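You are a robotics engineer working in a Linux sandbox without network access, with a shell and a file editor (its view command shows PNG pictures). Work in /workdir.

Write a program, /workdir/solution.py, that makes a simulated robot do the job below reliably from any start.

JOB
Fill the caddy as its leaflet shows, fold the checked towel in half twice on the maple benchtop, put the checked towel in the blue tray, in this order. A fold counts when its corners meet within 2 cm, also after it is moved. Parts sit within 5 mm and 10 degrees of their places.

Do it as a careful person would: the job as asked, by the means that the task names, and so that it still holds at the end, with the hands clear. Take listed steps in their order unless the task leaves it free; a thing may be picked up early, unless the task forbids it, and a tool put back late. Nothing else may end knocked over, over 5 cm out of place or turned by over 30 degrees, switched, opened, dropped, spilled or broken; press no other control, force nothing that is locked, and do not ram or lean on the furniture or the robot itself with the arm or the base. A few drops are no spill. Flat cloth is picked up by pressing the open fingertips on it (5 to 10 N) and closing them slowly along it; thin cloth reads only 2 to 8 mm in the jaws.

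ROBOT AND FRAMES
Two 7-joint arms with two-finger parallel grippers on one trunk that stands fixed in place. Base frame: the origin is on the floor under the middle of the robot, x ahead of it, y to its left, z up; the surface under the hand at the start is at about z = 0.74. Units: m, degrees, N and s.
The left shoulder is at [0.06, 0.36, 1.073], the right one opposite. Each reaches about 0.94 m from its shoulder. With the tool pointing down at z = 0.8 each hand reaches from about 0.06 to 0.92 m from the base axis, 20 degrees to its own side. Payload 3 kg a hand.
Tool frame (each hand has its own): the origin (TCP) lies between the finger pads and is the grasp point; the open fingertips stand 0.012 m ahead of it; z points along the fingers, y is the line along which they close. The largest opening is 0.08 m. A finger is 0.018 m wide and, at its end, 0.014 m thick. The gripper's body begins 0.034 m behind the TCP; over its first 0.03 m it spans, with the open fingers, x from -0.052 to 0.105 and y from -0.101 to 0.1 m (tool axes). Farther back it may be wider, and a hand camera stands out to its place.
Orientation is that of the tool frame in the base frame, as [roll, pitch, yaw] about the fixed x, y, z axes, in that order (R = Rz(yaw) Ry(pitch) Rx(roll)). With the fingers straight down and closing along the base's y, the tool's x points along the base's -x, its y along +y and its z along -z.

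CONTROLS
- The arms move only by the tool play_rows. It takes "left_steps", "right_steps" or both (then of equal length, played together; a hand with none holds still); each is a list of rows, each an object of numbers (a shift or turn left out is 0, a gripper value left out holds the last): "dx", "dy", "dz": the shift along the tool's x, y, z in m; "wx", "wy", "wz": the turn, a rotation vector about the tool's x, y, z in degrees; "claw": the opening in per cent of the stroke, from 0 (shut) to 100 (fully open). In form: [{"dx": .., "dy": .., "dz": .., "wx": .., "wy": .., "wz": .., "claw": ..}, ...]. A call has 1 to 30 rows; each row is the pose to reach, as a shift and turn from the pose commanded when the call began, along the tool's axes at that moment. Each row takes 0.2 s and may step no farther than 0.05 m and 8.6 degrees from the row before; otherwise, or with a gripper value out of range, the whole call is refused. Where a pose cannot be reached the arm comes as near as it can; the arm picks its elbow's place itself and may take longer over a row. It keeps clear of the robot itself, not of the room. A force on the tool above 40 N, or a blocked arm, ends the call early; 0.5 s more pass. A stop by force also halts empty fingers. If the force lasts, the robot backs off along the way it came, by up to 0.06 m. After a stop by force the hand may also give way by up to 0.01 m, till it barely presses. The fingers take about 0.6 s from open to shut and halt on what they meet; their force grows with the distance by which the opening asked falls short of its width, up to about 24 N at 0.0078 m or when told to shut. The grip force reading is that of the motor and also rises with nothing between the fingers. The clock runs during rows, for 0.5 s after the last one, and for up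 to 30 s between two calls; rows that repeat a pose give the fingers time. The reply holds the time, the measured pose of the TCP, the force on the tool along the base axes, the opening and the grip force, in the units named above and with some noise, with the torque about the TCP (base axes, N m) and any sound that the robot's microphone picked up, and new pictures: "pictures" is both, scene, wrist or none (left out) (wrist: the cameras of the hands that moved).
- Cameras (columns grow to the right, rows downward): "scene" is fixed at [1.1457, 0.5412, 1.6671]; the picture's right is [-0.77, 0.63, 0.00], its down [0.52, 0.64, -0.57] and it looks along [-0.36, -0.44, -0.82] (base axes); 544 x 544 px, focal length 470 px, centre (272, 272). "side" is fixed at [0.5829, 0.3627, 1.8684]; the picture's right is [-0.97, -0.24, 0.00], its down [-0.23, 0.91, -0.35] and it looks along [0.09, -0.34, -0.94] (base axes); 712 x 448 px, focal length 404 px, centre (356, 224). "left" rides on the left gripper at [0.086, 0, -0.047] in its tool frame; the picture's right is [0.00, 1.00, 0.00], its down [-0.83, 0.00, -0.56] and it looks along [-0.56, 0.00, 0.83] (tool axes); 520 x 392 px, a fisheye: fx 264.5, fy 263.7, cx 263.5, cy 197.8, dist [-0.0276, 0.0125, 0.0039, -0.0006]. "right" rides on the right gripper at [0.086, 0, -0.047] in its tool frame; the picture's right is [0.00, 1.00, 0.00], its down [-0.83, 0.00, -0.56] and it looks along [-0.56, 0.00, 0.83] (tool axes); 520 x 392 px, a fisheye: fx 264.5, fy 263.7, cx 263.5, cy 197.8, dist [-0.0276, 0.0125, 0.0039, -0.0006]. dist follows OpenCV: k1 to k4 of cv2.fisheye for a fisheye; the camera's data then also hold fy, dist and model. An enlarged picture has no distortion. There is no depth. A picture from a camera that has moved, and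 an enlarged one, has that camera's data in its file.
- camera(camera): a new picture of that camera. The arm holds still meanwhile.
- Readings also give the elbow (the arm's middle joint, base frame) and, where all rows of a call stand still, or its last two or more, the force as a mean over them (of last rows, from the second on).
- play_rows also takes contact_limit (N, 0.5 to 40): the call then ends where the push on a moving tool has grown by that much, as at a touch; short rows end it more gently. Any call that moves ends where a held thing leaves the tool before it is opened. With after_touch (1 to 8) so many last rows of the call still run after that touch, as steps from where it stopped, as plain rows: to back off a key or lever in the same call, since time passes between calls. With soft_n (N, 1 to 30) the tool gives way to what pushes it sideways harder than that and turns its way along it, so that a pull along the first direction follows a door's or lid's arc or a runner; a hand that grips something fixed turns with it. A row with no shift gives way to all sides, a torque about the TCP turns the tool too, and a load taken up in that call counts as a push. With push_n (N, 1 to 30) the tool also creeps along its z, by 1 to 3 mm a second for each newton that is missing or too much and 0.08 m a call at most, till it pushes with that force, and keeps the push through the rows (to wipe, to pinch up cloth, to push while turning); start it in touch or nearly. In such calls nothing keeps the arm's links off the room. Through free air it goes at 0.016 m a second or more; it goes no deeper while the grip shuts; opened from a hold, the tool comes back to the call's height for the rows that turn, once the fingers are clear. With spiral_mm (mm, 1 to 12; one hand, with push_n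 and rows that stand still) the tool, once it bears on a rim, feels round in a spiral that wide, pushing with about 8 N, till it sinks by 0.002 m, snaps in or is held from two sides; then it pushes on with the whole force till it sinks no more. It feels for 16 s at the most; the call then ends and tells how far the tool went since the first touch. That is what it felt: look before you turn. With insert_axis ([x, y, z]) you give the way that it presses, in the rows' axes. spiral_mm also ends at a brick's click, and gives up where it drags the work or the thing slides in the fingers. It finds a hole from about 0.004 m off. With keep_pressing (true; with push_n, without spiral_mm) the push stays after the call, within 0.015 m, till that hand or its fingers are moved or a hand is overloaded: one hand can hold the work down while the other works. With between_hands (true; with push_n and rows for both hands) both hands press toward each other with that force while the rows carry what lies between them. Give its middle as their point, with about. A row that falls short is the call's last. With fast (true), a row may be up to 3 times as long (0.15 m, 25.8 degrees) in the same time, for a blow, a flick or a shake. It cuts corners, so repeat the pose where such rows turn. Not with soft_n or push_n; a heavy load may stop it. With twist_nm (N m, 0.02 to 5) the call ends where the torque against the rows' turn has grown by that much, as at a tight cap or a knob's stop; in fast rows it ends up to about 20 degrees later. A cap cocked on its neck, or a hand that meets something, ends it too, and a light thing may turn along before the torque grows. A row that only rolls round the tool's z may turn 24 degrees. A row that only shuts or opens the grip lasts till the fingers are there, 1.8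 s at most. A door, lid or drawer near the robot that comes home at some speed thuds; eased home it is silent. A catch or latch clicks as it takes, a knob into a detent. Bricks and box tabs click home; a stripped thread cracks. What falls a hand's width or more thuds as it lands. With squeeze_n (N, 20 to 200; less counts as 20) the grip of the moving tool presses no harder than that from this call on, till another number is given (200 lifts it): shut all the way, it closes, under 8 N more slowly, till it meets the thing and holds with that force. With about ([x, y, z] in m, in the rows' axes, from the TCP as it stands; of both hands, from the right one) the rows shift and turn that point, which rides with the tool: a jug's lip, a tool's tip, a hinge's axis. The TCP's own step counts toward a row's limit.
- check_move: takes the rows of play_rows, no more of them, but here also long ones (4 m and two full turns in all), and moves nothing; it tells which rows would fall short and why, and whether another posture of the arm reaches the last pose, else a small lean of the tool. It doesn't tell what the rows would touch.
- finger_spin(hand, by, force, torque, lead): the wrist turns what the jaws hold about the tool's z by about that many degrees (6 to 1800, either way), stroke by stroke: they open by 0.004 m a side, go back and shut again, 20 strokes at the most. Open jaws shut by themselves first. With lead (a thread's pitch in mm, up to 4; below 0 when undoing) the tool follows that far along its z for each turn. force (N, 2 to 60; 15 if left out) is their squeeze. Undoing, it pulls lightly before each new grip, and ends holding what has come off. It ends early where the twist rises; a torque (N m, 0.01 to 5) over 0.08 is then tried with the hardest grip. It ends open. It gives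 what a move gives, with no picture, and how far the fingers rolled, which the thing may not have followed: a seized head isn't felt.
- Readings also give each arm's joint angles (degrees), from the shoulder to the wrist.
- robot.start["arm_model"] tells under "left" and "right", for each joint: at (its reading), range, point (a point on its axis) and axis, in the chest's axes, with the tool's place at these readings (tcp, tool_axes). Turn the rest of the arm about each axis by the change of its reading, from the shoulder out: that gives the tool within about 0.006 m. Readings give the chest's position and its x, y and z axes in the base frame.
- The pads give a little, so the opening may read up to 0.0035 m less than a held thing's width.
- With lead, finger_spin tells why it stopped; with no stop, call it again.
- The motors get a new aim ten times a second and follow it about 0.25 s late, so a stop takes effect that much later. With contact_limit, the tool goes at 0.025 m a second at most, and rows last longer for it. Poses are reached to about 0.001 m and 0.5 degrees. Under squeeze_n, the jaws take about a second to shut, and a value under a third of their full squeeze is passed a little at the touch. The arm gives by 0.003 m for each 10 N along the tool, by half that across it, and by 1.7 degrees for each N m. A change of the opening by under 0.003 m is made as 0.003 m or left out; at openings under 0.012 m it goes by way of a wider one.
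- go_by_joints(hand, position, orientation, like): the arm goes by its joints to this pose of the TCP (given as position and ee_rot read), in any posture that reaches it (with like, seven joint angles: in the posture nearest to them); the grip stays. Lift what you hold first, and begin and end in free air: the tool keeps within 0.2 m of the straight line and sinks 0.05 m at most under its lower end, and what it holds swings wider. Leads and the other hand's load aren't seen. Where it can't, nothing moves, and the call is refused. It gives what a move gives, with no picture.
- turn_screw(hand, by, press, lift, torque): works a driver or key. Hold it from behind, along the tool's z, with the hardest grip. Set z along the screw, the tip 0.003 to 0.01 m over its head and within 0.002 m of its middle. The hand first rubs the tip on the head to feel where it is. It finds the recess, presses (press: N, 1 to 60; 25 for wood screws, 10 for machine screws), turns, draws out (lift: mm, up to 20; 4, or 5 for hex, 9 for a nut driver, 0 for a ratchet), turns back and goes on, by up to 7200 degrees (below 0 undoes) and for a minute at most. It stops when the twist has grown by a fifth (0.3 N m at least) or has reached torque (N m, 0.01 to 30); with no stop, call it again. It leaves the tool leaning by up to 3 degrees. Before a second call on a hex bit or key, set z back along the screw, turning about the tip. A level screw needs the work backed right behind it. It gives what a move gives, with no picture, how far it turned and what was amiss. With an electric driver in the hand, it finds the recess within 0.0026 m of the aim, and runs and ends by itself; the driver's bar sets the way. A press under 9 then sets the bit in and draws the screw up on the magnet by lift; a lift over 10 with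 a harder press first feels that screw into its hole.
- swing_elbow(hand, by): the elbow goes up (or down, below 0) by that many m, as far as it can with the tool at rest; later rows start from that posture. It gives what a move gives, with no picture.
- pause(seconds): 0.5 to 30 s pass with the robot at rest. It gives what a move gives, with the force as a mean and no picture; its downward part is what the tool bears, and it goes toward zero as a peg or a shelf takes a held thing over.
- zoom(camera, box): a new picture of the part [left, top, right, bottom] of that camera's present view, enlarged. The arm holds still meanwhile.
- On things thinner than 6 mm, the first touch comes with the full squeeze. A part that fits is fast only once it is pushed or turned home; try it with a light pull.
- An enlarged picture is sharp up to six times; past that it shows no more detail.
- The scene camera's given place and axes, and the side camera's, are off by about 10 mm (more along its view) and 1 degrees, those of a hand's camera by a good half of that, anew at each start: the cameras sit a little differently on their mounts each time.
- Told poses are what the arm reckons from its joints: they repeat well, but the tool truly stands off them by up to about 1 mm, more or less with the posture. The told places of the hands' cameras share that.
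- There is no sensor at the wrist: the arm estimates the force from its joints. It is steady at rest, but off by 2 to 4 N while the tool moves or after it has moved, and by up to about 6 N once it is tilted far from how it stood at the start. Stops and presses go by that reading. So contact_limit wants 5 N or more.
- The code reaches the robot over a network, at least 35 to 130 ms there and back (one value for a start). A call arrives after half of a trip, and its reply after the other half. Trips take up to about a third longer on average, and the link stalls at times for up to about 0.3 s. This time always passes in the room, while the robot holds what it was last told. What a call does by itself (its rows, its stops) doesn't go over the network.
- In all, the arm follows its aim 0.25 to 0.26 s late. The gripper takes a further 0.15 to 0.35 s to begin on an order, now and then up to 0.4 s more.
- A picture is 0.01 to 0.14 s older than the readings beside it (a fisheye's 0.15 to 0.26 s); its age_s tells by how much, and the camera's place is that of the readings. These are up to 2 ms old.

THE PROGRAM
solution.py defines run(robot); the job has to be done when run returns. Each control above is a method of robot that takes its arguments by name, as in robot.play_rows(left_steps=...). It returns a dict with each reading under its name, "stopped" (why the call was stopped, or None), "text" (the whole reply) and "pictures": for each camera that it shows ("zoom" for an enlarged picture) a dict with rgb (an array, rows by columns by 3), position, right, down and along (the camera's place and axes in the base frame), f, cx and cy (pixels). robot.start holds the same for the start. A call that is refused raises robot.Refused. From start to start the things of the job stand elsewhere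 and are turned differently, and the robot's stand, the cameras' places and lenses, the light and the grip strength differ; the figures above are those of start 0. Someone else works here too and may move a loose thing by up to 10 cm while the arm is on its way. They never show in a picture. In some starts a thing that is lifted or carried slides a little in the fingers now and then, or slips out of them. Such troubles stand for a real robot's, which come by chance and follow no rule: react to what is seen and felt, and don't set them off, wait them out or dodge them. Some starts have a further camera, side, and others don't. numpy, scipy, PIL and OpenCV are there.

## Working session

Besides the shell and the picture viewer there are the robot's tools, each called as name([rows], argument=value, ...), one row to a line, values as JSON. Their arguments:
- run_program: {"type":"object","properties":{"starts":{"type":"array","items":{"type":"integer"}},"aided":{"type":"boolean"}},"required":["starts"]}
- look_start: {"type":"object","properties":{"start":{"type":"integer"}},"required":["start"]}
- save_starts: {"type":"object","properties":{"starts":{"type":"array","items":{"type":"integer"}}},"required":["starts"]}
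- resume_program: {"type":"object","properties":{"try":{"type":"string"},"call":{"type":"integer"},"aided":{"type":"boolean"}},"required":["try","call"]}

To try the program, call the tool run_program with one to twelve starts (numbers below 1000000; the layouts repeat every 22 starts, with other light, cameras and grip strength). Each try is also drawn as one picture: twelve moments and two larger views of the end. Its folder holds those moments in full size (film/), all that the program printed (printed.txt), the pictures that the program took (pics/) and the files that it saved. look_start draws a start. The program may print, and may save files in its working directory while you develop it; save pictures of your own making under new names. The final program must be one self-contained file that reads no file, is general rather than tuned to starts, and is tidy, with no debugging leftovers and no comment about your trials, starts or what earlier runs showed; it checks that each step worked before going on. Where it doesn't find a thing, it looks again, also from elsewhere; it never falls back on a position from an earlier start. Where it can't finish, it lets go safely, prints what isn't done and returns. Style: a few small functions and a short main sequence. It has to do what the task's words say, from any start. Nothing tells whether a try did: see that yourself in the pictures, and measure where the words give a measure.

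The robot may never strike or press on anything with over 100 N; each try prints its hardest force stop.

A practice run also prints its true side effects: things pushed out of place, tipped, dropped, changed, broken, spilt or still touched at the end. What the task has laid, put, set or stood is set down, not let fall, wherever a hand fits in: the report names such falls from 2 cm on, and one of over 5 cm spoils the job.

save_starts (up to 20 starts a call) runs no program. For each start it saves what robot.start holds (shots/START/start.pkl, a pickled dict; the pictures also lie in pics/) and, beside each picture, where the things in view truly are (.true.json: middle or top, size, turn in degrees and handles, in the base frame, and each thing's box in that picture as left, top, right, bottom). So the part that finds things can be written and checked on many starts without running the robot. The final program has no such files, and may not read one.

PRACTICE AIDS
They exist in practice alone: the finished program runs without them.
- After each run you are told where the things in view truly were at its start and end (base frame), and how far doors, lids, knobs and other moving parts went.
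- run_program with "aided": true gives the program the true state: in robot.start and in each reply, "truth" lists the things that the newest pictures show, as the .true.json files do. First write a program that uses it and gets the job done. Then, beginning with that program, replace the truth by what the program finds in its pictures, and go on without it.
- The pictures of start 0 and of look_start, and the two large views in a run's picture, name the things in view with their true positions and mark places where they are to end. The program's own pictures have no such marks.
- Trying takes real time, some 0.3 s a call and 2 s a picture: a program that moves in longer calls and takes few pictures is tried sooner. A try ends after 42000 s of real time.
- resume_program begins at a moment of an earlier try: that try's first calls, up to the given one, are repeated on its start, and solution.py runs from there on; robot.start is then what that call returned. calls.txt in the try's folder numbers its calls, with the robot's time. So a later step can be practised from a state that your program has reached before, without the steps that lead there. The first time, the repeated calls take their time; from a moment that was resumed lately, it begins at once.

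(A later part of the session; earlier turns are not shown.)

View /workdir/view/scene0.png

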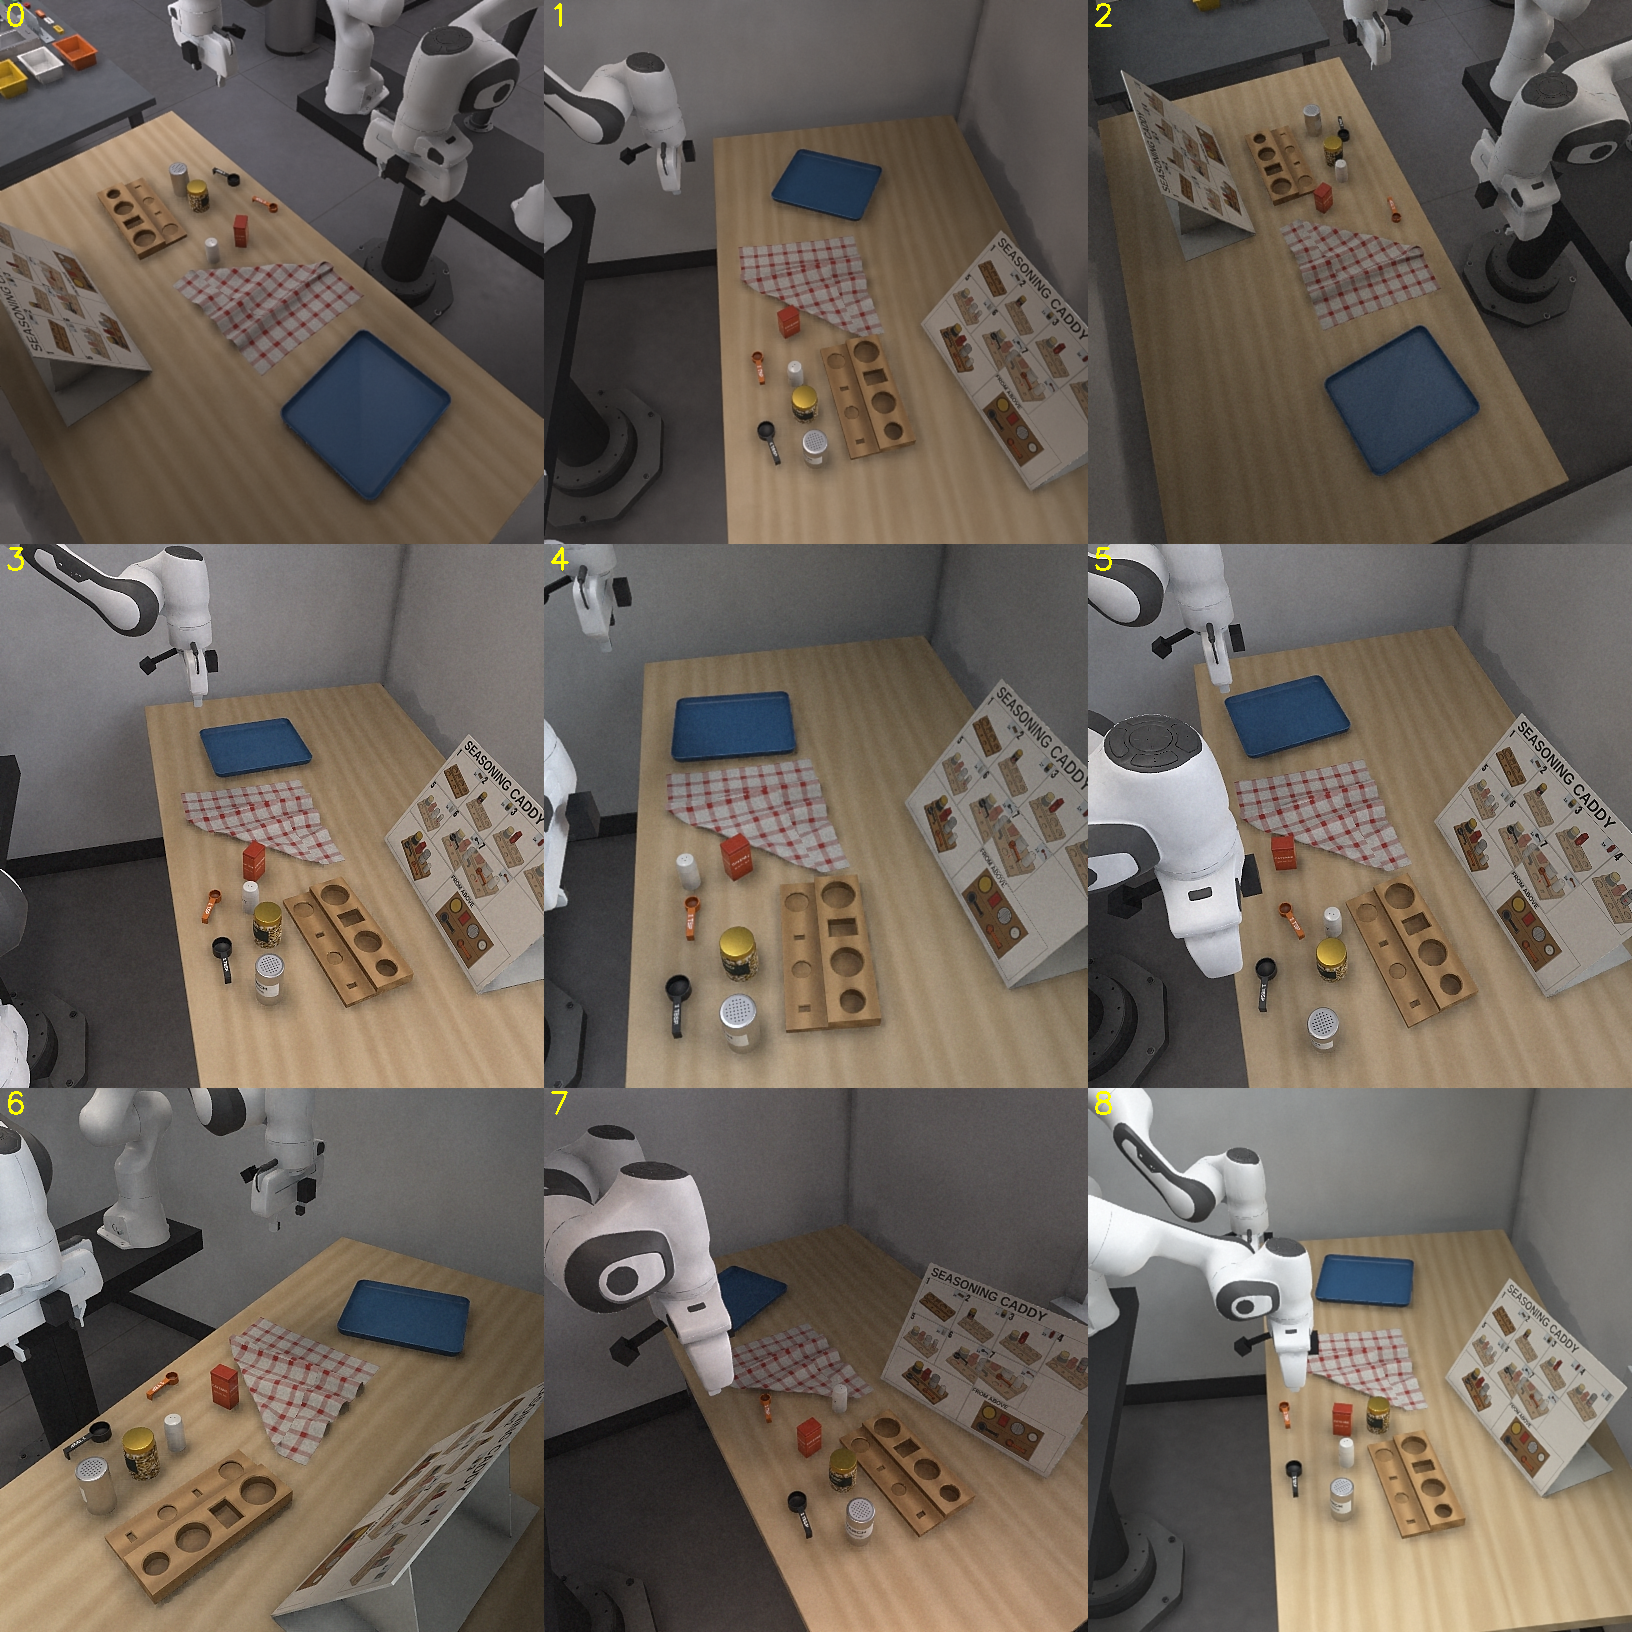

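View /workdir/view/scene1.png

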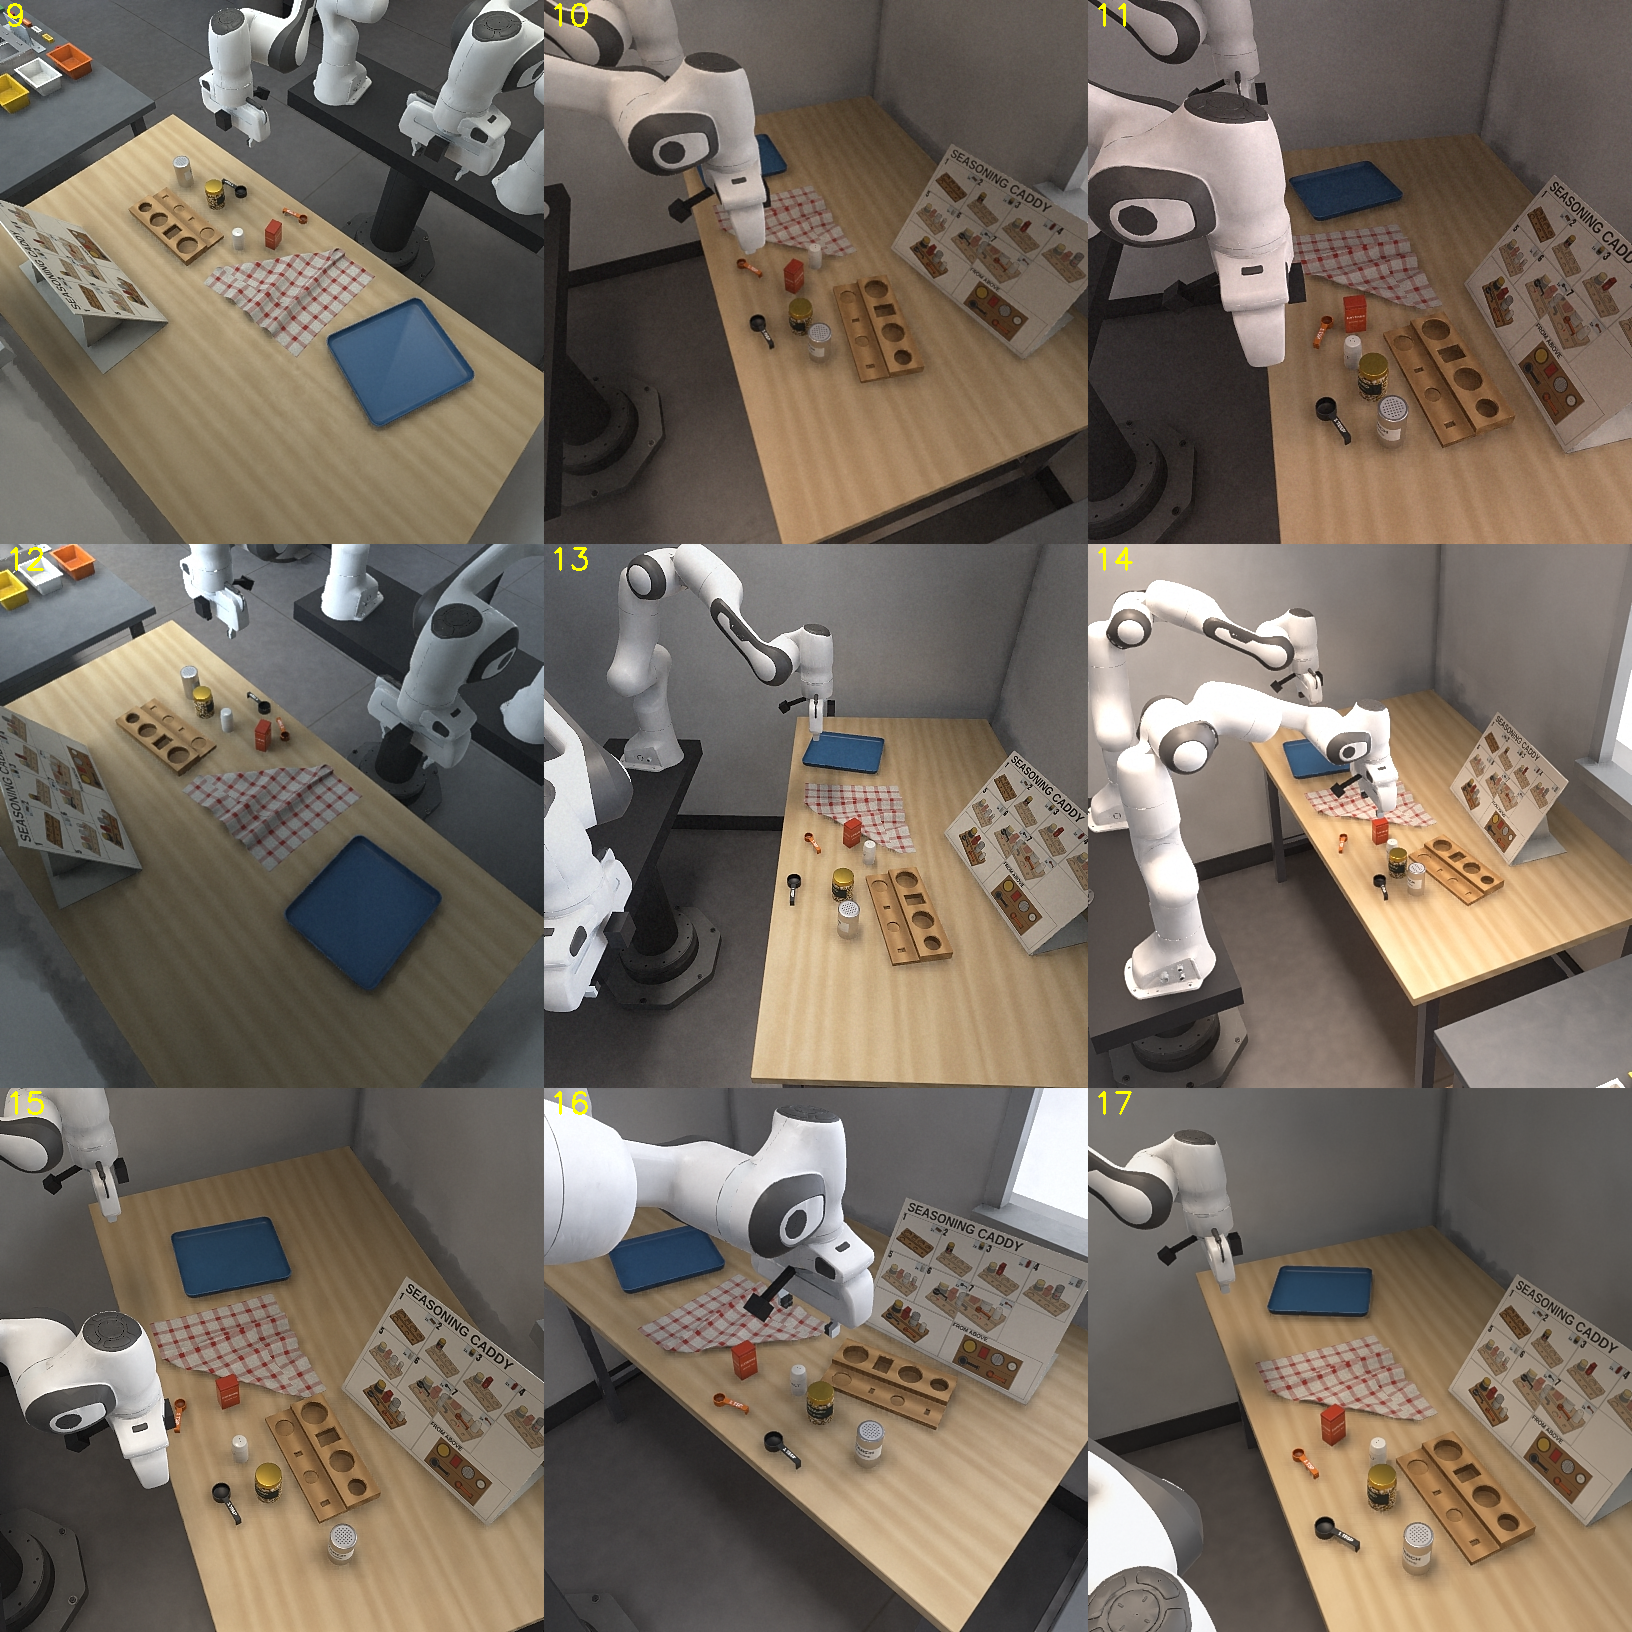

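View /workdir/view/scene2.png

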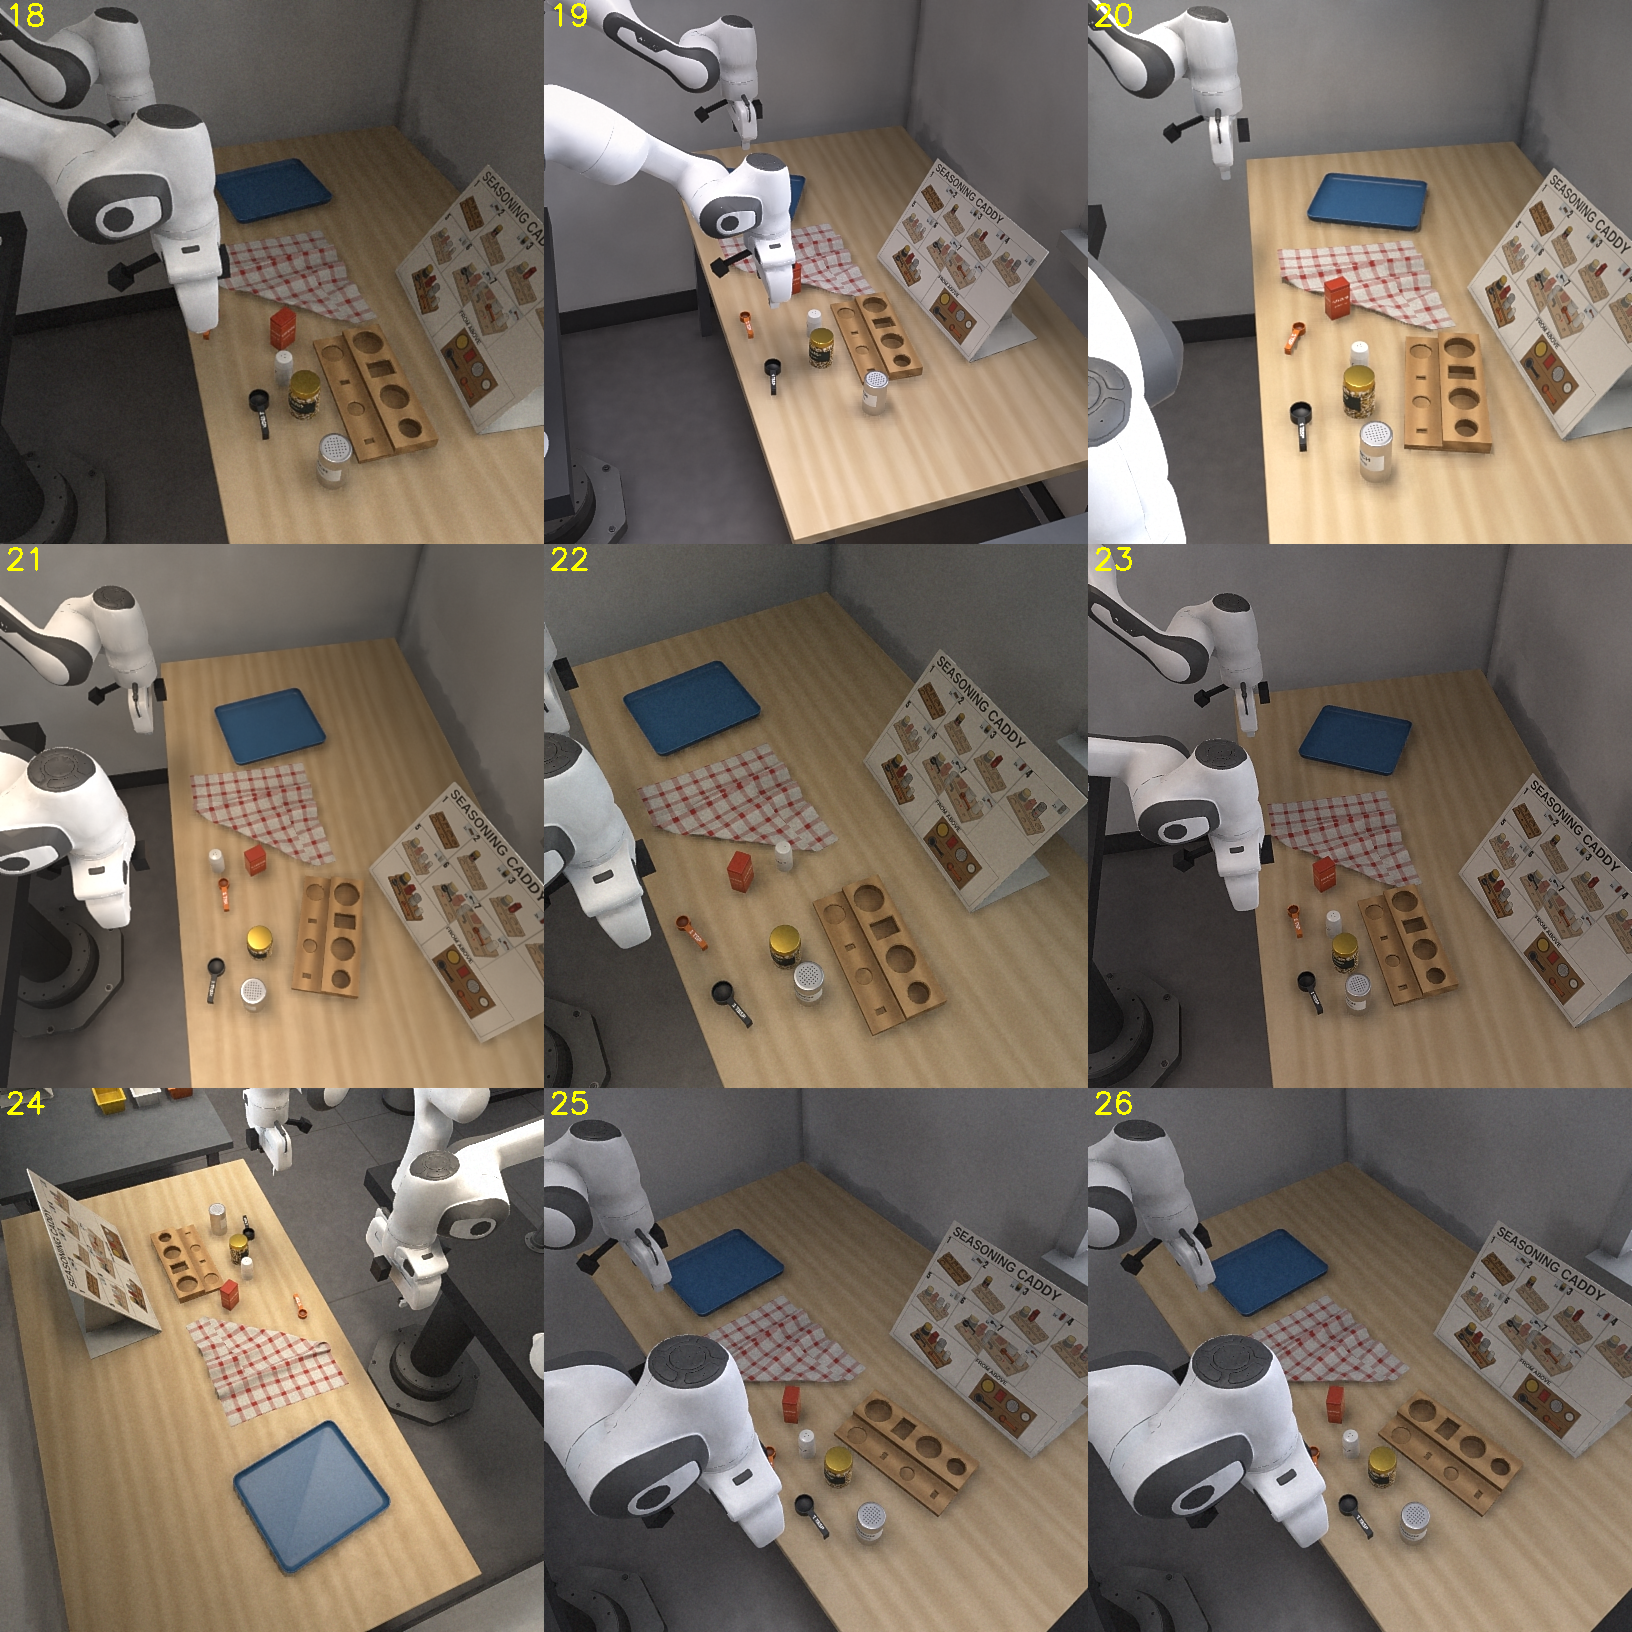

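```bash
cd /workdir; python3 -c "
import json,glob,pickle
for i in range(26):
    th={}
    for f in glob.glob(f'shots/{i}/pics/*.true.json'):
        for t in json.load(open(f))['things']: th[t['name']]=t
    s=pickle.load(open(f'shots/{i}/start.pkl','rb'))
    print('==',i,s['left_position'],s['right_position'],s['chest position'][2],s['pictures']['scene']['position'])
    for n,t in th.items():
        if n=='linen tray':continue
        if 'corners' in t: print('  ',n,t['own_corners'],t['lies_open'],t['top_z'])
        else: print('  ',n,t.get('centre',t.get('top')),t['size'],int(t['yaw']),t.get('tilt') or '')
" > view/all.txt; head -120 view/all.txt
```

```text
== 0 [0.524, 0.1894, 1.0437] [0.5918, -0.3502, 1.0566] 1.0728 [1.1457 0.5412 1.6671]
   seasoning caddy [0.854, -0.351, 0.753] [0.26, 0.136, 0.026] -96 
   wholegrain mustard pot [0.711, -0.284, 0.778] [0.054, 0.054, 0.076] -96 
   cayenne tin [0.701, -0.11, 0.779] [0.03, 0.043, 0.078] -48 
   cornstarch shaker [0.715, -0.362, 0.783] [0.049, 0.049, 0.086] -67 
   small salt shaker [0.79, -0.112, 0.774] [0.034, 0.034, 0.068] -52 
   tablespoon scoop [0.592, -0.322, 0.75] [0.09, 0.037, 0.02] -74 
   teaspoon scoop [0.576, -0.168, 0.748] [0.079, 0.026, 0.016] -74 
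   checked towel [[0.588, 0.21, 0.744], [0.809, 0.107, 0.763], [0.916, -0.11, 0.741], [0.9, 0.207, 0.741]] 0.65 0.763
   maple benchtop [0.93, 0.0, 0.74] [1.38, 0.78] -90 
   blue tray [0.786, 0.396, 0.75] [0.235, 0.275, 0.02] -85 
== 1 [0.4782, 0.2267, 0.9998] [0.3497, -0.6628, 1.0308] 1.0728 [ 0.6718 -0.7761  1.8256]
   seasoning caddy [0.838, -0.261, 0.753] [0.26, 0.136, 0.026] -85 
   wholegrain mustard pot [0.705, -0.28, 0.778] [0.054, 0.054, 0.076] -72 
   cayenne tin [0.695, -0.071, 0.779] [0.03, 0.043, 0.078] -66 
   cornstarch shaker [0.713, -0.38, 0.783] [0.049, 0.049, 0.086] -80 
   small salt shaker [0.694, -0.204, 0.774] [0.034, 0.034, 0.068] -77 
   tablespoon scoop [0.626, -0.34, 0.75] [0.09, 0.037, 0.02] -76 
   teaspoon scoop [0.616, -0.163, 0.748] [0.079, 0.026, 0.016] -85 
   checked towel [[0.588, 0.21, 0.744], [0.809, 0.107, 0.763], [0.916, -0.11, 0.741], [0.9, 0.207, 0.741]] 0.65 0.763
   maple benchtop [0.93, 0.0, 0.74] [1.38, 0.78] -90 
== 2 [0.5225, 0.2122, 1.0576] [0.5875, -0.3028, 1.0527] 1.0731 [0.9431 0.5919 1.7822]
   seasoning caddy [0.846, -0.319, 0.753] [0.26, 0.136, 0.026] -87 
   wholegrain mustard pot [0.698, -0.28, 0.778] [0.054, 0.054, 0.076] -85 
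   cayenne tin [0.778, -0.135, 0.779] [0.03, 0.043, 0.078] -55 
   cornstarch shaker [0.716, -0.409, 0.783] [0.049, 0.049, 0.086] -77 
   small salt shaker [0.7, -0.209, 0.774] [0.034, 0.034, 0.068] -97 
   tablespoon scoop [0.637, -0.378, 0.75] [0.09, 0.037, 0.02] -100 
   teaspoon scoop [0.608, -0.05, 0.748] [0.079, 0.026, 0.016] -96 
   checked towel [[0.588, 0.21, 0.744], [0.809, 0.107, 0.763], [0.916, -0.11, 0.741], [0.9, 0.207, 0.741]] 0.65 0.763
   maple benchtop [0.93, 0.0, 0.74] [1.38, 0.78] -90 
== 3 [0.641, 0.1792, 1.0412] [0.3406, -0.6721, 1.0043] 1.0731 [ 0.5254 -0.9533  1.6082]
   seasoning caddy [0.837, -0.319, 0.753] [0.26, 0.136, 0.026] -80 
   wholegrain mustard pot [0.697, -0.28, 0.778] [0.054, 0.054, 0.076] -114 
   cayenne tin [0.709, -0.11, 0.779] [0.03, 0.043, 0.078] -46 
   cornstarch shaker [0.671, -0.402, 0.783] [0.049, 0.049, 0.086] -80 
   small salt shaker [0.681, -0.201, 0.774] [0.034, 0.034, 0.068] -84 
   tablespoon scoop [0.606, -0.319, 0.75] [0.09, 0.037, 0.02] -92 
   teaspoon scoop [0.603, -0.184, 0.748] [0.079, 0.026, 0.016] -118 
   checked towel [[0.588, 0.21, 0.744], [0.809, 0.107, 0.763], [0.916, -0.11, 0.741], [0.9, 0.207, 0.741]] 0.65 0.763
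   maple benchtop [0.93, 0.0, 0.74] [1.38, 0.78] -90 
   blue tray [0.817, 0.377, 0.75] [0.235, 0.275, 0.02] -87 
== 4 [0.5506, 0.2231, 1.0697] [0.5334, -0.2911, 1.0566] 1.073 [ 0.7271 -0.7346  1.5221]
   seasoning caddy [0.836, -0.271, 0.753] [0.26, 0.136, 0.026] -96 
   wholegrain mustard pot [0.702, -0.275, 0.778] [0.054, 0.054, 0.076] -77 
   cayenne tin [0.716, -0.082, 0.779] [0.03, 0.043, 0.078] -62 
   cornstarch shaker [0.694, -0.387, 0.783] [0.049, 0.049, 0.086] -89 
   small salt shaker [0.63, -0.093, 0.774] [0.034, 0.034, 0.068] -111 
   tablespoon scoop [0.604, -0.325, 0.75] [0.09, 0.037, 0.02] -93 
   teaspoon scoop [0.629, -0.172, 0.748] [0.079, 0.026, 0.016] -95 
   checked towel [[0.588, 0.21, 0.744], [0.809, 0.107, 0.763], [0.916, -0.11, 0.741], [0.9, 0.207, 0.741]] 0.65 0.763
   maple benchtop [0.93, 0.0, 0.74] [1.38, 0.78] -90 
   blue tray [0.745, 0.35, 0.75] [0.235, 0.275, 0.02] -94 
== 5 [0.6181, 0.2294, 1.0368] [0.5714, -0.3162, 1.0852] 1.073 [ 0.6512 -0.6528  1.6371]
   seasoning caddy [0.848, -0.282, 0.753] [0.26, 0.136, 0.026] -81 
   wholegrain mustard pot [0.704, -0.285, 0.778] [0.054, 0.054, 0.076] -104 
   cayenne tin [0.664, -0.042, 0.779] [0.03, 0.043, 0.078] -100 
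   cornstarch shaker [0.664, -0.399, 0.783] [0.049, 0.049, 0.086] -84 
   small salt shaker [0.723, -0.211, 0.774] [0.034, 0.034, 0.068] -81 
   tablespoon scoop [0.582, -0.285, 0.75] [0.09, 0.037, 0.02] -104 
   teaspoon scoop [0.651, -0.176, 0.748] [0.079, 0.026, 0.016] -73 
   checked towel [[0.588, 0.21, 0.744], [0.809, 0.107, 0.763], [0.916, -0.11, 0.741], [0.9, 0.208, 0.741]] 0.65 0.763
   maple benchtop [0.93, 0.0, 0.74] [1.38, 0.78] -90 
   blue tray [0.749, 0.403, 0.75] [0.235, 0.275, 0.02] -82 
== 6 [0.6575, 0.2126, 1.0107] [0.5874, -0.3095, 0.9973] 1.073 [ 1.2329 -0.6712  1.4596]
   seasoning caddy [0.842, -0.296, 0.753] [0.26, 0.136, 0.026] -103 
   wholegrain mustard pot [0.694, -0.274, 0.778] [0.054, 0.054, 0.076] -75 
   cayenne tin [0.703, -0.063, 0.779] [0.03, 0.043, 0.078] -89 
   cornstarch shaker [0.691, -0.364, 0.783] [0.049, 0.049, 0.086] -98 
   small salt shaker [0.703, -0.202, 0.774] [0.034, 0.034, 0.068] -89 
   tablespoon scoop [0.573, -0.29, 0.75] [0.09, 0.037, 0.02] -96 
   teaspoon scoop [0.576, -0.104, 0.748] [0.079, 0.026, 0.016] -90 
   checked towel [[0.588, 0.21, 0.744], [0.809, 0.107, 0.763], [0.916, -0.11, 0.741], [0.9, 0.207, 0.741]] 0.65 0.763
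   maple benchtop [0.93, 0.0, 0.74] [1.38, 0.78] -90 
   blue tray [0.865, 0.4, 0.75] [0.235, 0.275, 0.02] -75 
== 7 [0.5167, 0.1488, 1.0374] [0.5115, -0.2155, 1.0875] 1.073 [ 0.4249 -0.7469  1.541 ]
   seasoning caddy [0.837, -0.329, 0.753] [0.26, 0.136, 0.026] -87 
   wholegrain mustard pot [0.716, -0.293, 0.778] [0.054, 0.054, 0.076] -95 
   cayenne tin [0.696, -0.191, 0.779] [0.03, 0.043, 0.078] -79 
   cornstarch shaker [0.683, -0.403, 0.783] [0.049, 0.049, 0.086] -62 
   small salt shaker [0.812, -0.12, 0.774] [0.034, 0.034, 0.068] -103 
   tablespoon scoop [0.609, -0.322, 0.75] [0.09, 0.037, 0.02] -99 
   teaspoon scoop [0.662, -0.043, 0.748] [0.079, 0.026, 0.016] -107 
   checked towel [[0.588, 0.21, 0.744], [0.809, 0.107, 0.763], [0.916, -0.11, 0.741], [0.9, 0.207, 0.741]] 0.65 0.763
   maple benchtop [0.93, 0.0, 0.74] [1.38, 0.78] -90 
== 8 [0.5213, 0.1388, 1.0144] [0.593, -0.2609, 1.0256] 1.0732 [ 0.577  -1.4045  1.9913]
   seasoning caddy [0.836, -0.345, 0.753] [0.26, 0.136, 0.026] -82 
   wholegrain mustard pot [0.785, -0.16, 0.778] [0.054, 0.054, 0.076] -90 
   cayenne tin [0.701, -0.166, 0.779] [0.03, 0.043, 0.078] -105 
   cornstarch shaker [0.674, -0.402, 0.783] [0.049, 0.049, 0.086] -63 
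   small salt shaker [0.698, -0.263, 0.774] [0.034, 0.034, 0.068] -95 
   tablespoon scoop [0.581, -0.304, 0.75] [0.09, 0.037, 0.02] -91 
   teaspoon scoop [0.572, -0.102, 0.748] [0.079, 0.026, 0.016] -85 
   checked towel [[0.588, 0.21, 0.744], [0.809, 0.107, 0.763], [0.916, -0.11, 0.741], [0.9, 0.207, 0.741]] 0.65 0.763
   maple benchtop [0.93, 0.0, 0.74] [1.38, 0.78] -90 
== 9 [0.4885, 0.2123, 1.0858] [0.6299, -0.2466, 0.9823] 1.073 [1.2118 0.4265 1.7442]
   seasoning caddy [0.839, -0.311, 0.753] [0.26, 0.136, 0.026] -91 
   wholegrain mustard pot [0.703, -0.288, 0.778] [0.054, 0.054, 0.076] -107 
   cayenne tin [0.693, -0.064, 0.779] [0.03, 0.043, 0.078] -76 
   cornstarch shaker [0.709, -0.421, 0.783] [0.049, 0.049, 0.086] -102 
   small salt shaker [0.765, -0.127, 0.774] [0.034, 0.034, 0.068] -98 
   tablespoon scoop [0.631, -0.287, 0.75] [0.09, 0.037, 0.02] -84 
   teaspoon scoop [0.583, -0.082, 0.748] [0.079, 0.026, 0.016] -78 
   checked towel [[0.588, 0.21, 0.744], [0.809, 0.107, 0.763], [0.916, -0.11, 0.741], [0.9, 0.207, 0.741]] 0.65 0.763
   maple benchtop [0.93, 0.0, 0.74] [1.38, 0.78] -90 
== 10 [0.5543, 0.1466, 1.0488] [0.6064, -0.2668, 1.0523] 1.0729 [ 0.5434 -0.8393  1.5448]
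   seasoning caddy [0.854, -0.351, 0.753] [0.26, 0.136, 0.026] -99 
   wholegrain mustard pot [0.697, -0.291, 0.778] [0.054, 0.054, 0.076] -103 
   cayenne tin [0.721, -0.172, 0.779] [0.03, 0.043, 0.078] -51 
   cornstarch shaker [0.711, -0.374, 0.783] [0.049, 0.049, 0.086] -102 
   small salt shaker [0.793, -0.12, 0.774] [0.034, 0.034, 0.068] -110 
   tablespoon scoop [0.61, -0.28, 0.75] [0.09, 0.037, 0.02] -79 
   teaspoon scoop [0.629, -0.079, 0.748] [0.079, 0.026, 0.016] -57 
   checked towel [[0.588, 0.21, 0.744], [0.809, 0.107, 0.763], [0.916, -0.11, 0.741], [0.9, 0.207, 0.741]] 0.65 0.763
   maple benchtop [0.93, 0.0, 0.74] [1.38, 0.78] -90 
   blue tray [0.713, 0.406, 0.75] [0.235, 0.275, 0.02] -87 
== 11 [0.5498, 0.2412, 1.0366] [0.5569, -0.3616, 1.0248] 1.0728 [ 0.587  -0.8024  1.4785]
   seasoning caddy [0.851, -0.29, 0.753] [0.26, 0.136, 0.026] -82 
   wholegrain mustard pot [0.716, -0.292, 0.778] [0.054, 0.054, 0.076] -85 
   cayenne tin [0.715, -0.135, 0.779] [0.03, 0.043, 0.078] -92 
```

```bash
cd /workdir; for k in "caddy" "mustard" "cayenne" "cornst" "salt" "tablesp" "teasp" "blue tray" ; do echo $k; grep "$k" view/all.txt | head -22| sed -E 's/.*[a-z] \[([^]]*)\] \[[^]]*\] (.*)/(\1) \2/' | tr '\n' ';'; echo; done; grep towel view/all.txt | sort | uniq -c; grep bench view/all.txt | sort | uniq -c; grep == view/all.txt | cut -c1-70
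```

```text
caddy
(0.854, -0.351, 0.753) -96 ;(0.838, -0.261, 0.753) -85 ;(0.846, -0.319, 0.753) -87 ;(0.837, -0.319, 0.753) -80 ;(0.836, -0.271, 0.753) -96 ;(0.848, -0.282, 0.753) -81 ;(0.842, -0.296, 0.753) -103 ;(0.837, -0.329, 0.753) -87 ;(0.836, -0.345, 0.753) -82 ;(0.839, -0.311, 0.753) -91 ;(0.854, -0.351, 0.753) -99 ;(0.851, -0.29, 0.753) -82 ;(0.841, -0.286, 0.753) -84 ;(0.856, -0.33, 0.753) -80 ;(0.848, -0.338, 0.753) -78 ;(0.836, -0.264, 0.753) -86 ;(0.857, -0.326, 0.753) -75 ;(0.849, -0.325, 0.753) -85 ;(0.827, -0.276, 0.753) -92 ;(0.85, -0.266, 0.753) -93 ;(0.846, -0.279, 0.753) -103 ;(0.855, -0.286, 0.753) -109 ;
mustard
(0.711, -0.284, 0.778) -96 ;(0.705, -0.28, 0.778) -72 ;(0.698, -0.28, 0.778) -85 ;(0.697, -0.28, 0.778) -114 ;(0.702, -0.275, 0.778) -77 ;(0.704, -0.285, 0.778) -104 ;(0.694, -0.274, 0.778) -75 ;(0.716, -0.293, 0.778) -95 ;(0.785, -0.16, 0.778) -90 ;(0.703, -0.288, 0.778) -107 ;(0.697, -0.291, 0.778) -103 ;(0.716, -0.292, 0.778) -85 ;(0.705, -0.287, 0.778) -95 ;(0.705, -0.271, 0.778) -86 ;(0.697, -0.274, 0.778) -86 ;(0.709, -0.299, 0.778) -79 ;(0.697, -0.275, 0.778) -86 ;(0.707, -0.275, 0.778) -101 ;(0.702, -0.279, 0.778) -79 ;(0.712, -0.295, 0.778) -80 ;(0.694, -0.291, 0.778) -109 ;(0.699, -0.292, 0.778) -82 ;
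cayenne
(0.701, -0.11, 0.779) -48 ;(0.695, -0.071, 0.779) -66 ;(0.778, -0.135, 0.779) -55 ;(0.709, -0.11, 0.779) -46 ;(0.716, -0.082, 0.779) -62 ;(0.664, -0.042, 0.779) -100 ;(0.703, -0.063, 0.779) -89 ;(0.696, -0.191, 0.779) -79 ;(0.701, -0.166, 0.779) -105 ;(0.693, -0.064, 0.779) -76 ;(0.721, -0.172, 0.779) -51 ;(0.715, -0.135, 0.779) -92 ;(0.663, -0.083, 0.779) -65 ;(0.734, -0.077, 0.779) -49 ;(0.713, -0.119, 0.779) -90 ;(0.7, -0.066, 0.779) -85 ;(0.673, -0.079, 0.779) -98 ;(0.68, -0.091, 0.779) -66 ;(0.708, -0.125, 0.779) -59 ;(0.715, -0.047, 0.779) -79 ;(0.693, -0.035, 0.779) -69 ;(0.721, -0.097, 0.779) -70 ;
cornst
(0.715, -0.362, 0.783) -67 ;(0.713, -0.38, 0.783) -80 ;(0.716, -0.409, 0.783) -77 ;(0.671, -0.402, 0.783) -80 ;(0.694, -0.387, 0.783) -89 ;(0.664, -0.399, 0.783) -84 ;(0.691, -0.364, 0.783) -98 ;(0.683, -0.403, 0.783) -62 ;(0.674, -0.402, 0.783) -63 ;(0.709, -0.421, 0.783) -102 ;(0.711, -0.374, 0.783) -102 ;(0.725, -0.39, 0.783) -87 ;(0.688, -0.367, 0.783) -100 ;(0.714, -0.38, 0.783) -105 ;(0.709, -0.364, 0.783) -97 ;(0.793, -0.467, 0.783) -64 ;(0.681, -0.409, 0.783) -89 ;(0.707, -0.419, 0.783) -72 ;(0.707, -0.411, 0.783) -99 ;(0.774, -0.456, 0.783) -119 ;(0.698, -0.424, 0.783) -87 ;(0.67, -0.397, 0.783) -105 ;
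salt
(0.79, -0.112, 0.774) -52 ;(0.694, -0.204, 0.774) -77 ;(0.7, -0.209, 0.774) -97 ;(0.681, -0.201, 0.774) -84 ;(0.63, -0.093, 0.774) -111 ;(0.723, -0.211, 0.774) -81 ;(0.703, -0.202, 0.774) -89 ;(0.812, -0.12, 0.774) -103 ;(0.698, -0.263, 0.774) -95 ;(0.765, -0.127, 0.774) -98 ;(0.793, -0.12, 0.774) -110 ;(0.693, -0.226, 0.774) -78 ;(0.695, -0.195, 0.774) -77 ;(0.778, -0.148, 0.774) -81 ;(0.71, -0.21, 0.774) -83 ;(0.681, -0.205, 0.774) -93 ;(0.714, -0.198, 0.774) -81 ;(0.735, -0.193, 0.774) -88 ;(0.685, -0.211, 0.774) -107 ;(0.722, -0.211, 0.774) -109 ;(0.708, -0.211, 0.774) -90 ;(0.631, -0.078, 0.774) -85 ;
tablesp
(0.592, -0.322, 0.75) -74 ;(0.626, -0.34, 0.75) -76 ;(0.637, -0.378, 0.75) -100 ;(0.606, -0.319, 0.75) -92 ;(0.604, -0.325, 0.75) -93 ;(0.582, -0.285, 0.75) -104 ;(0.573, -0.29, 0.75) -96 ;(0.609, -0.322, 0.75) -99 ;(0.581, -0.304, 0.75) -91 ;(0.631, -0.287, 0.75) -84 ;(0.61, -0.28, 0.75) -79 ;(0.636, -0.346, 0.75) -68 ;(0.575, -0.206, 0.75) -91 ;(0.579, -0.263, 0.75) -90 ;(0.625, -0.319, 0.75) -101 ;(0.623, -0.301, 0.75) -79 ;(0.58, -0.286, 0.75) -93 ;(0.6, -0.321, 0.75) -55 ;(0.626, -0.278, 0.75) -95 ;(0.595, -0.321, 0.75) -104 ;(0.594, -0.325, 0.75) -93 ;(0.594, -0.344, 0.75) -107 ;
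teasp
(0.576, -0.168, 0.748) -74 ;(0.616, -0.163, 0.748) -85 ;(0.608, -0.05, 0.748) -96 ;(0.603, -0.184, 0.748) -118 ;(0.629, -0.172, 0.748) -95 ;(0.651, -0.176, 0.748) -73 ;(0.576, -0.104, 0.748) -90 ;(0.662, -0.043, 0.748) -107 ;(0.572, -0.102, 0.748) -85 ;(0.583, -0.082, 0.748) -78 ;(0.629, -0.079, 0.748) -57 ;(0.647, -0.14, 0.748) -118 ;(0.591, -0.087, 0.748) -116 ;(0.623, -0.088, 0.748) -61 ;(0.601, -0.089, 0.748) -121 ;(0.586, -0.069, 0.748) -112 ;(0.587, -0.128, 0.748) -72 ;(0.601, -0.141, 0.748) -76 ;(0.578, -0.042, 0.748) -113 ;(0.583, -0.145, 0.748) -92 ;(0.601, -0.104, 0.748) -114 ;(0.64, -0.155, 0.748) -91 ;
blue tray
(0.786, 0.396, 0.75) -85 ;(0.817, 0.377, 0.75) -87 ;(0.745, 0.35, 0.75) -94 ;(0.749, 0.403, 0.75) -82 ;(0.865, 0.4, 0.75) -75 ;(0.713, 0.406, 0.75) -87 ;(0.792, 0.397, 0.75) -76 ;(0.806, 0.405, 0.75) -85 ;(0.725, 0.405, 0.75) -101 ;(0.738, 0.392, 0.75) -99 ;(0.839, 0.357, 0.75) -95 ;(0.731, 0.391, 0.75) -117 ;(0.832, 0.353, 0.75) -80 ;(0.862, 0.413, 0.75) -119 ;(0.817, 0.377, 0.75) -87 ;
     21    checked towel [[0.588, 0.21, 0.744], [0.809, 0.107, 0.763], [0.916, -0.11, 0.741], [0.9, 0.207, 0.741]] 0.65 0.763
      5    checked towel [[0.588, 0.21, 0.744], [0.809, 0.107, 0.763], [0.916, -0.11, 0.741], [0.9, 0.208, 0.741]] 0.65 0.763
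     26    maple benchtop [0.93, 0.0, 0.74] [1.38, 0.78] -90 
== 0 [0.524, 0.1894, 1.0437] [0.5918, -0.3502, 1.0566] 1.0728 [1.1457 
== 1 [0.4782, 0.2267, 0.9998] [0.3497, -0.6628, 1.0308] 1.0728 [ 0.671
== 2 [0.5225, 0.2122, 1.0576] [0.5875, -0.3028, 1.0527] 1.0731 [0.9431
== 3 [0.641, 0.1792, 1.0412] [0.3406, -0.6721, 1.0043] 1.0731 [ 0.5254
== 4 [0.5506, 0.2231, 1.0697] [0.5334, -0.2911, 1.0566] 1.073 [ 0.7271
== 5 [0.6181, 0.2294, 1.0368] [0.5714, -0.3162, 1.0852] 1.073 [ 0.6512
== 6 [0.6575, 0.2126, 1.0107] [0.5874, -0.3095, 0.9973] 1.073 [ 1.2329
== 7 [0.5167, 0.1488, 1.0374] [0.5115, -0.2155, 1.0875] 1.073 [ 0.4249
== 8 [0.5213, 0.1388, 1.0144] [0.593, -0.2609, 1.0256] 1.0732 [ 0.577 
== 9 [0.4885, 0.2123, 1.0858] [0.6299, -0.2466, 0.9823] 1.073 [1.2118 
== 10 [0.5543, 0.1466, 1.0488] [0.6064, -0.2668, 1.0523] 1.0729 [ 0.54
== 11 [0.5498, 0.2412, 1.0366] [0.5569, -0.3616, 1.0248] 1.0728 [ 0.58
== 12 [0.5951, 0.2737, 0.9948] [0.6185, -0.2918, 0.9826] 1.073 [1.1697
== 13 [0.6281, 0.1603, 0.9817] [0.3494, -0.6638, 1.0672] 1.0727 [ 0.65
== 14 [0.6279, 0.2394, 1.0703] [0.5944, -0.3211, 1.0533] 1.073 [-0.039
== 15 [0.5618, 0.2658, 1.0839] [0.5027, -0.2996, 1.0571] 1.0728 [ 0.50
== 16 [0.5452, 0.1278, 1.0743] [0.6268, -0.3069, 1.0721] 1.0729 [ 0.20
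== 17 [0.5384, 0.1777, 1.0205] [0.3467, -0.666, 0.9976] 1.073 [ 0.4036
== 18 [0.5024, 0.203, 0.9936] [0.5427, -0.2297, 1.0016] 1.0732 [ 0.511
== 19 [0.6621, 0.2139, 1.0426] [0.592, -0.2973, 0.9826] 1.0731 [ 0.306
== 20 [0.5, 0.1564, 0.9978] [0.436, -0.7496, 0.9955] 1.0731 [ 0.5574 -
== 21 [0.5262, 0.2012, 0.9947] [0.4879, -0.2425, 1.063] 1.0729 [ 0.675
== 22 [0.5136, 0.1492, 1.0521] [0.5147, -0.2052, 1.0123] 1.073 [ 0.563
== 23 [0.5749, 0.2128, 1.025] [0.538, -0.2631, 1.0535] 1.0729 [ 0.6002
== 24 [0.5102, 0.1508, 1.0333] [0.5923, -0.3162, 1.0231] 1.073 [0.9678
== 25 [0.5857, 0.1867, 1.0064] [0.482, -0.3183, 1.0304] 1.073 [ 0.4173
```

```bash
cd /workdir; cat > solution.py <<'E'
import numpy as np, cv2
def run(robot):
    p=robot.start['pictures']['scene']
    print(p['rgb'].shape)
    r=robot.zoom(camera='scene',box=[330,170,544,384])
    print(r['text'], {k:(v if k!='rgb' else v.shape) for k,v in r['pictures']['zoom'].items()})
    r=robot.zoom(camera='scene',box=[340,170,450,280])
    r=robot.zoom(camera='scene',box=[420,190,544,314])
    r=robot.zoom(camera='scene',box=[380,250,490,360])
    r=robot.zoom(camera='scene',box=[280,300,440,460])
    r=robot.zoom(camera='scene',box=[170,290,340,460])
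    r=robot.zoom(camera='right',box=[200,60,400,260])
    print(r['text'], {k:(v if k!='rgb' else v.shape) for k,v in r['pictures']['zoom'].items()})
    print([a for a in dir(robot) if not a.startswith('__')])
E
```

```text
(no output)
```

run_program(starts=[7], aided=true)

```text
start 7: the program ran to its end; ended at 1 s after 7 calls; force stops 0; side effects: none; picture: runs/003_start7/film.png
truly, at the start (base frame, m): seasoning caddy middle [0.837, -0.329, 0.753], turned -87.0 degrees; wholegrain mustard pot middle [0.716, -0.293, 0.778], turned -95.0 degrees; cayenne tin middle [0.696, -0.191, 0.779], turned -79.0 degrees; cornstarch shaker middle [0.683, -0.403, 0.783], turned -62.0 degrees; small salt shaker middle [0.812, -0.12, 0.774], turned -103.0 degrees; tablespoon scoop middle [0.609, -0.322, 0.75], turned -99.0 degrees; teaspoon scoop middle [0.662, -0.043, 0.748], turned -107.0 degrees; checked towel middle [0.767, 0.066, 0.745], its own corners [[0.588, 0.21, 0.744], [0.809, 0.107, 0.763], [0.916, -0.11, 0.741], [0.9, 0.207, 0.741]], 65% lying open; maple benchtop top [0.93, 0.0, 0.74], turned -90.0 degrees; linen tray top [0.757, 0.422, 0.744], turned -62.0 degrees
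truly, at the end (base frame, m): seasoning caddy middle [0.837, -0.329, 0.753], turned -87.0 degrees; wholegrain mustard pot middle [0.716, -0.293, 0.778], turned -95.0 degrees; cayenne tin middle [0.696, -0.191, 0.779], turned -79.0 degrees; cornstarch shaker middle [0.683, -0.403, 0.783], turned -62.0 degrees; small salt shaker middle [0.812, -0.12, 0.774], turned -103.0 degrees; tablespoon scoop middle [0.609, -0.322, 0.75], turned -99.0 degrees; teaspoon scoop middle [0.662, -0.043, 0.748], turned -107.0 degrees; checked towel middle [0.767, 0.066, 0.745], its own corners [[0.588, 0.21, 0.744], [0.809, 0.107, 0.763], [0.916, -0.11, 0.741], [0.9, 0.207, 0.741]], 65% lying open; maple benchtop top [0.93, 0.0, 0.74], turned -90.0 degrees; linen tray top [0.757, 0.422, 0.744], turned -62.0 degrees
(544, 544, 3)
2.54 times; it has an f, cx and cy of its own {'position': array([ 0.4249, -0.7469,  1.541 ]), 'right': array([ 0.8728, -0.4881,  0.    ]), 'down': array([-0.3294, -0.589 , -0.738 ]), 'along': array([ 0.3602,  0.6441, -0.6748]), 'f': 1176.0, 'cx': -147.4, 'cy': 259.3, 'age_s': 0.116, 'rgb': (544, 544, 3)}
2.14 times; it has an f, cx and cy of its own {'position': array([ 0.4263, -0.2153,  1.1339]), 'right': array([-3.0e-04,  1.0e+00, -1.3e-03]), 'down': array([0.826 , 0.0011, 0.5635]), 'along': array([ 0.5635, -0.0009, -0.826 ]), 'f': 565.0, 'cx': 154.8, 'cy': 368.6, 'age_s': 0.204, 'rgb': (520, 520, 3)}
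['Refused', '_answer', '_n', 'start']
```

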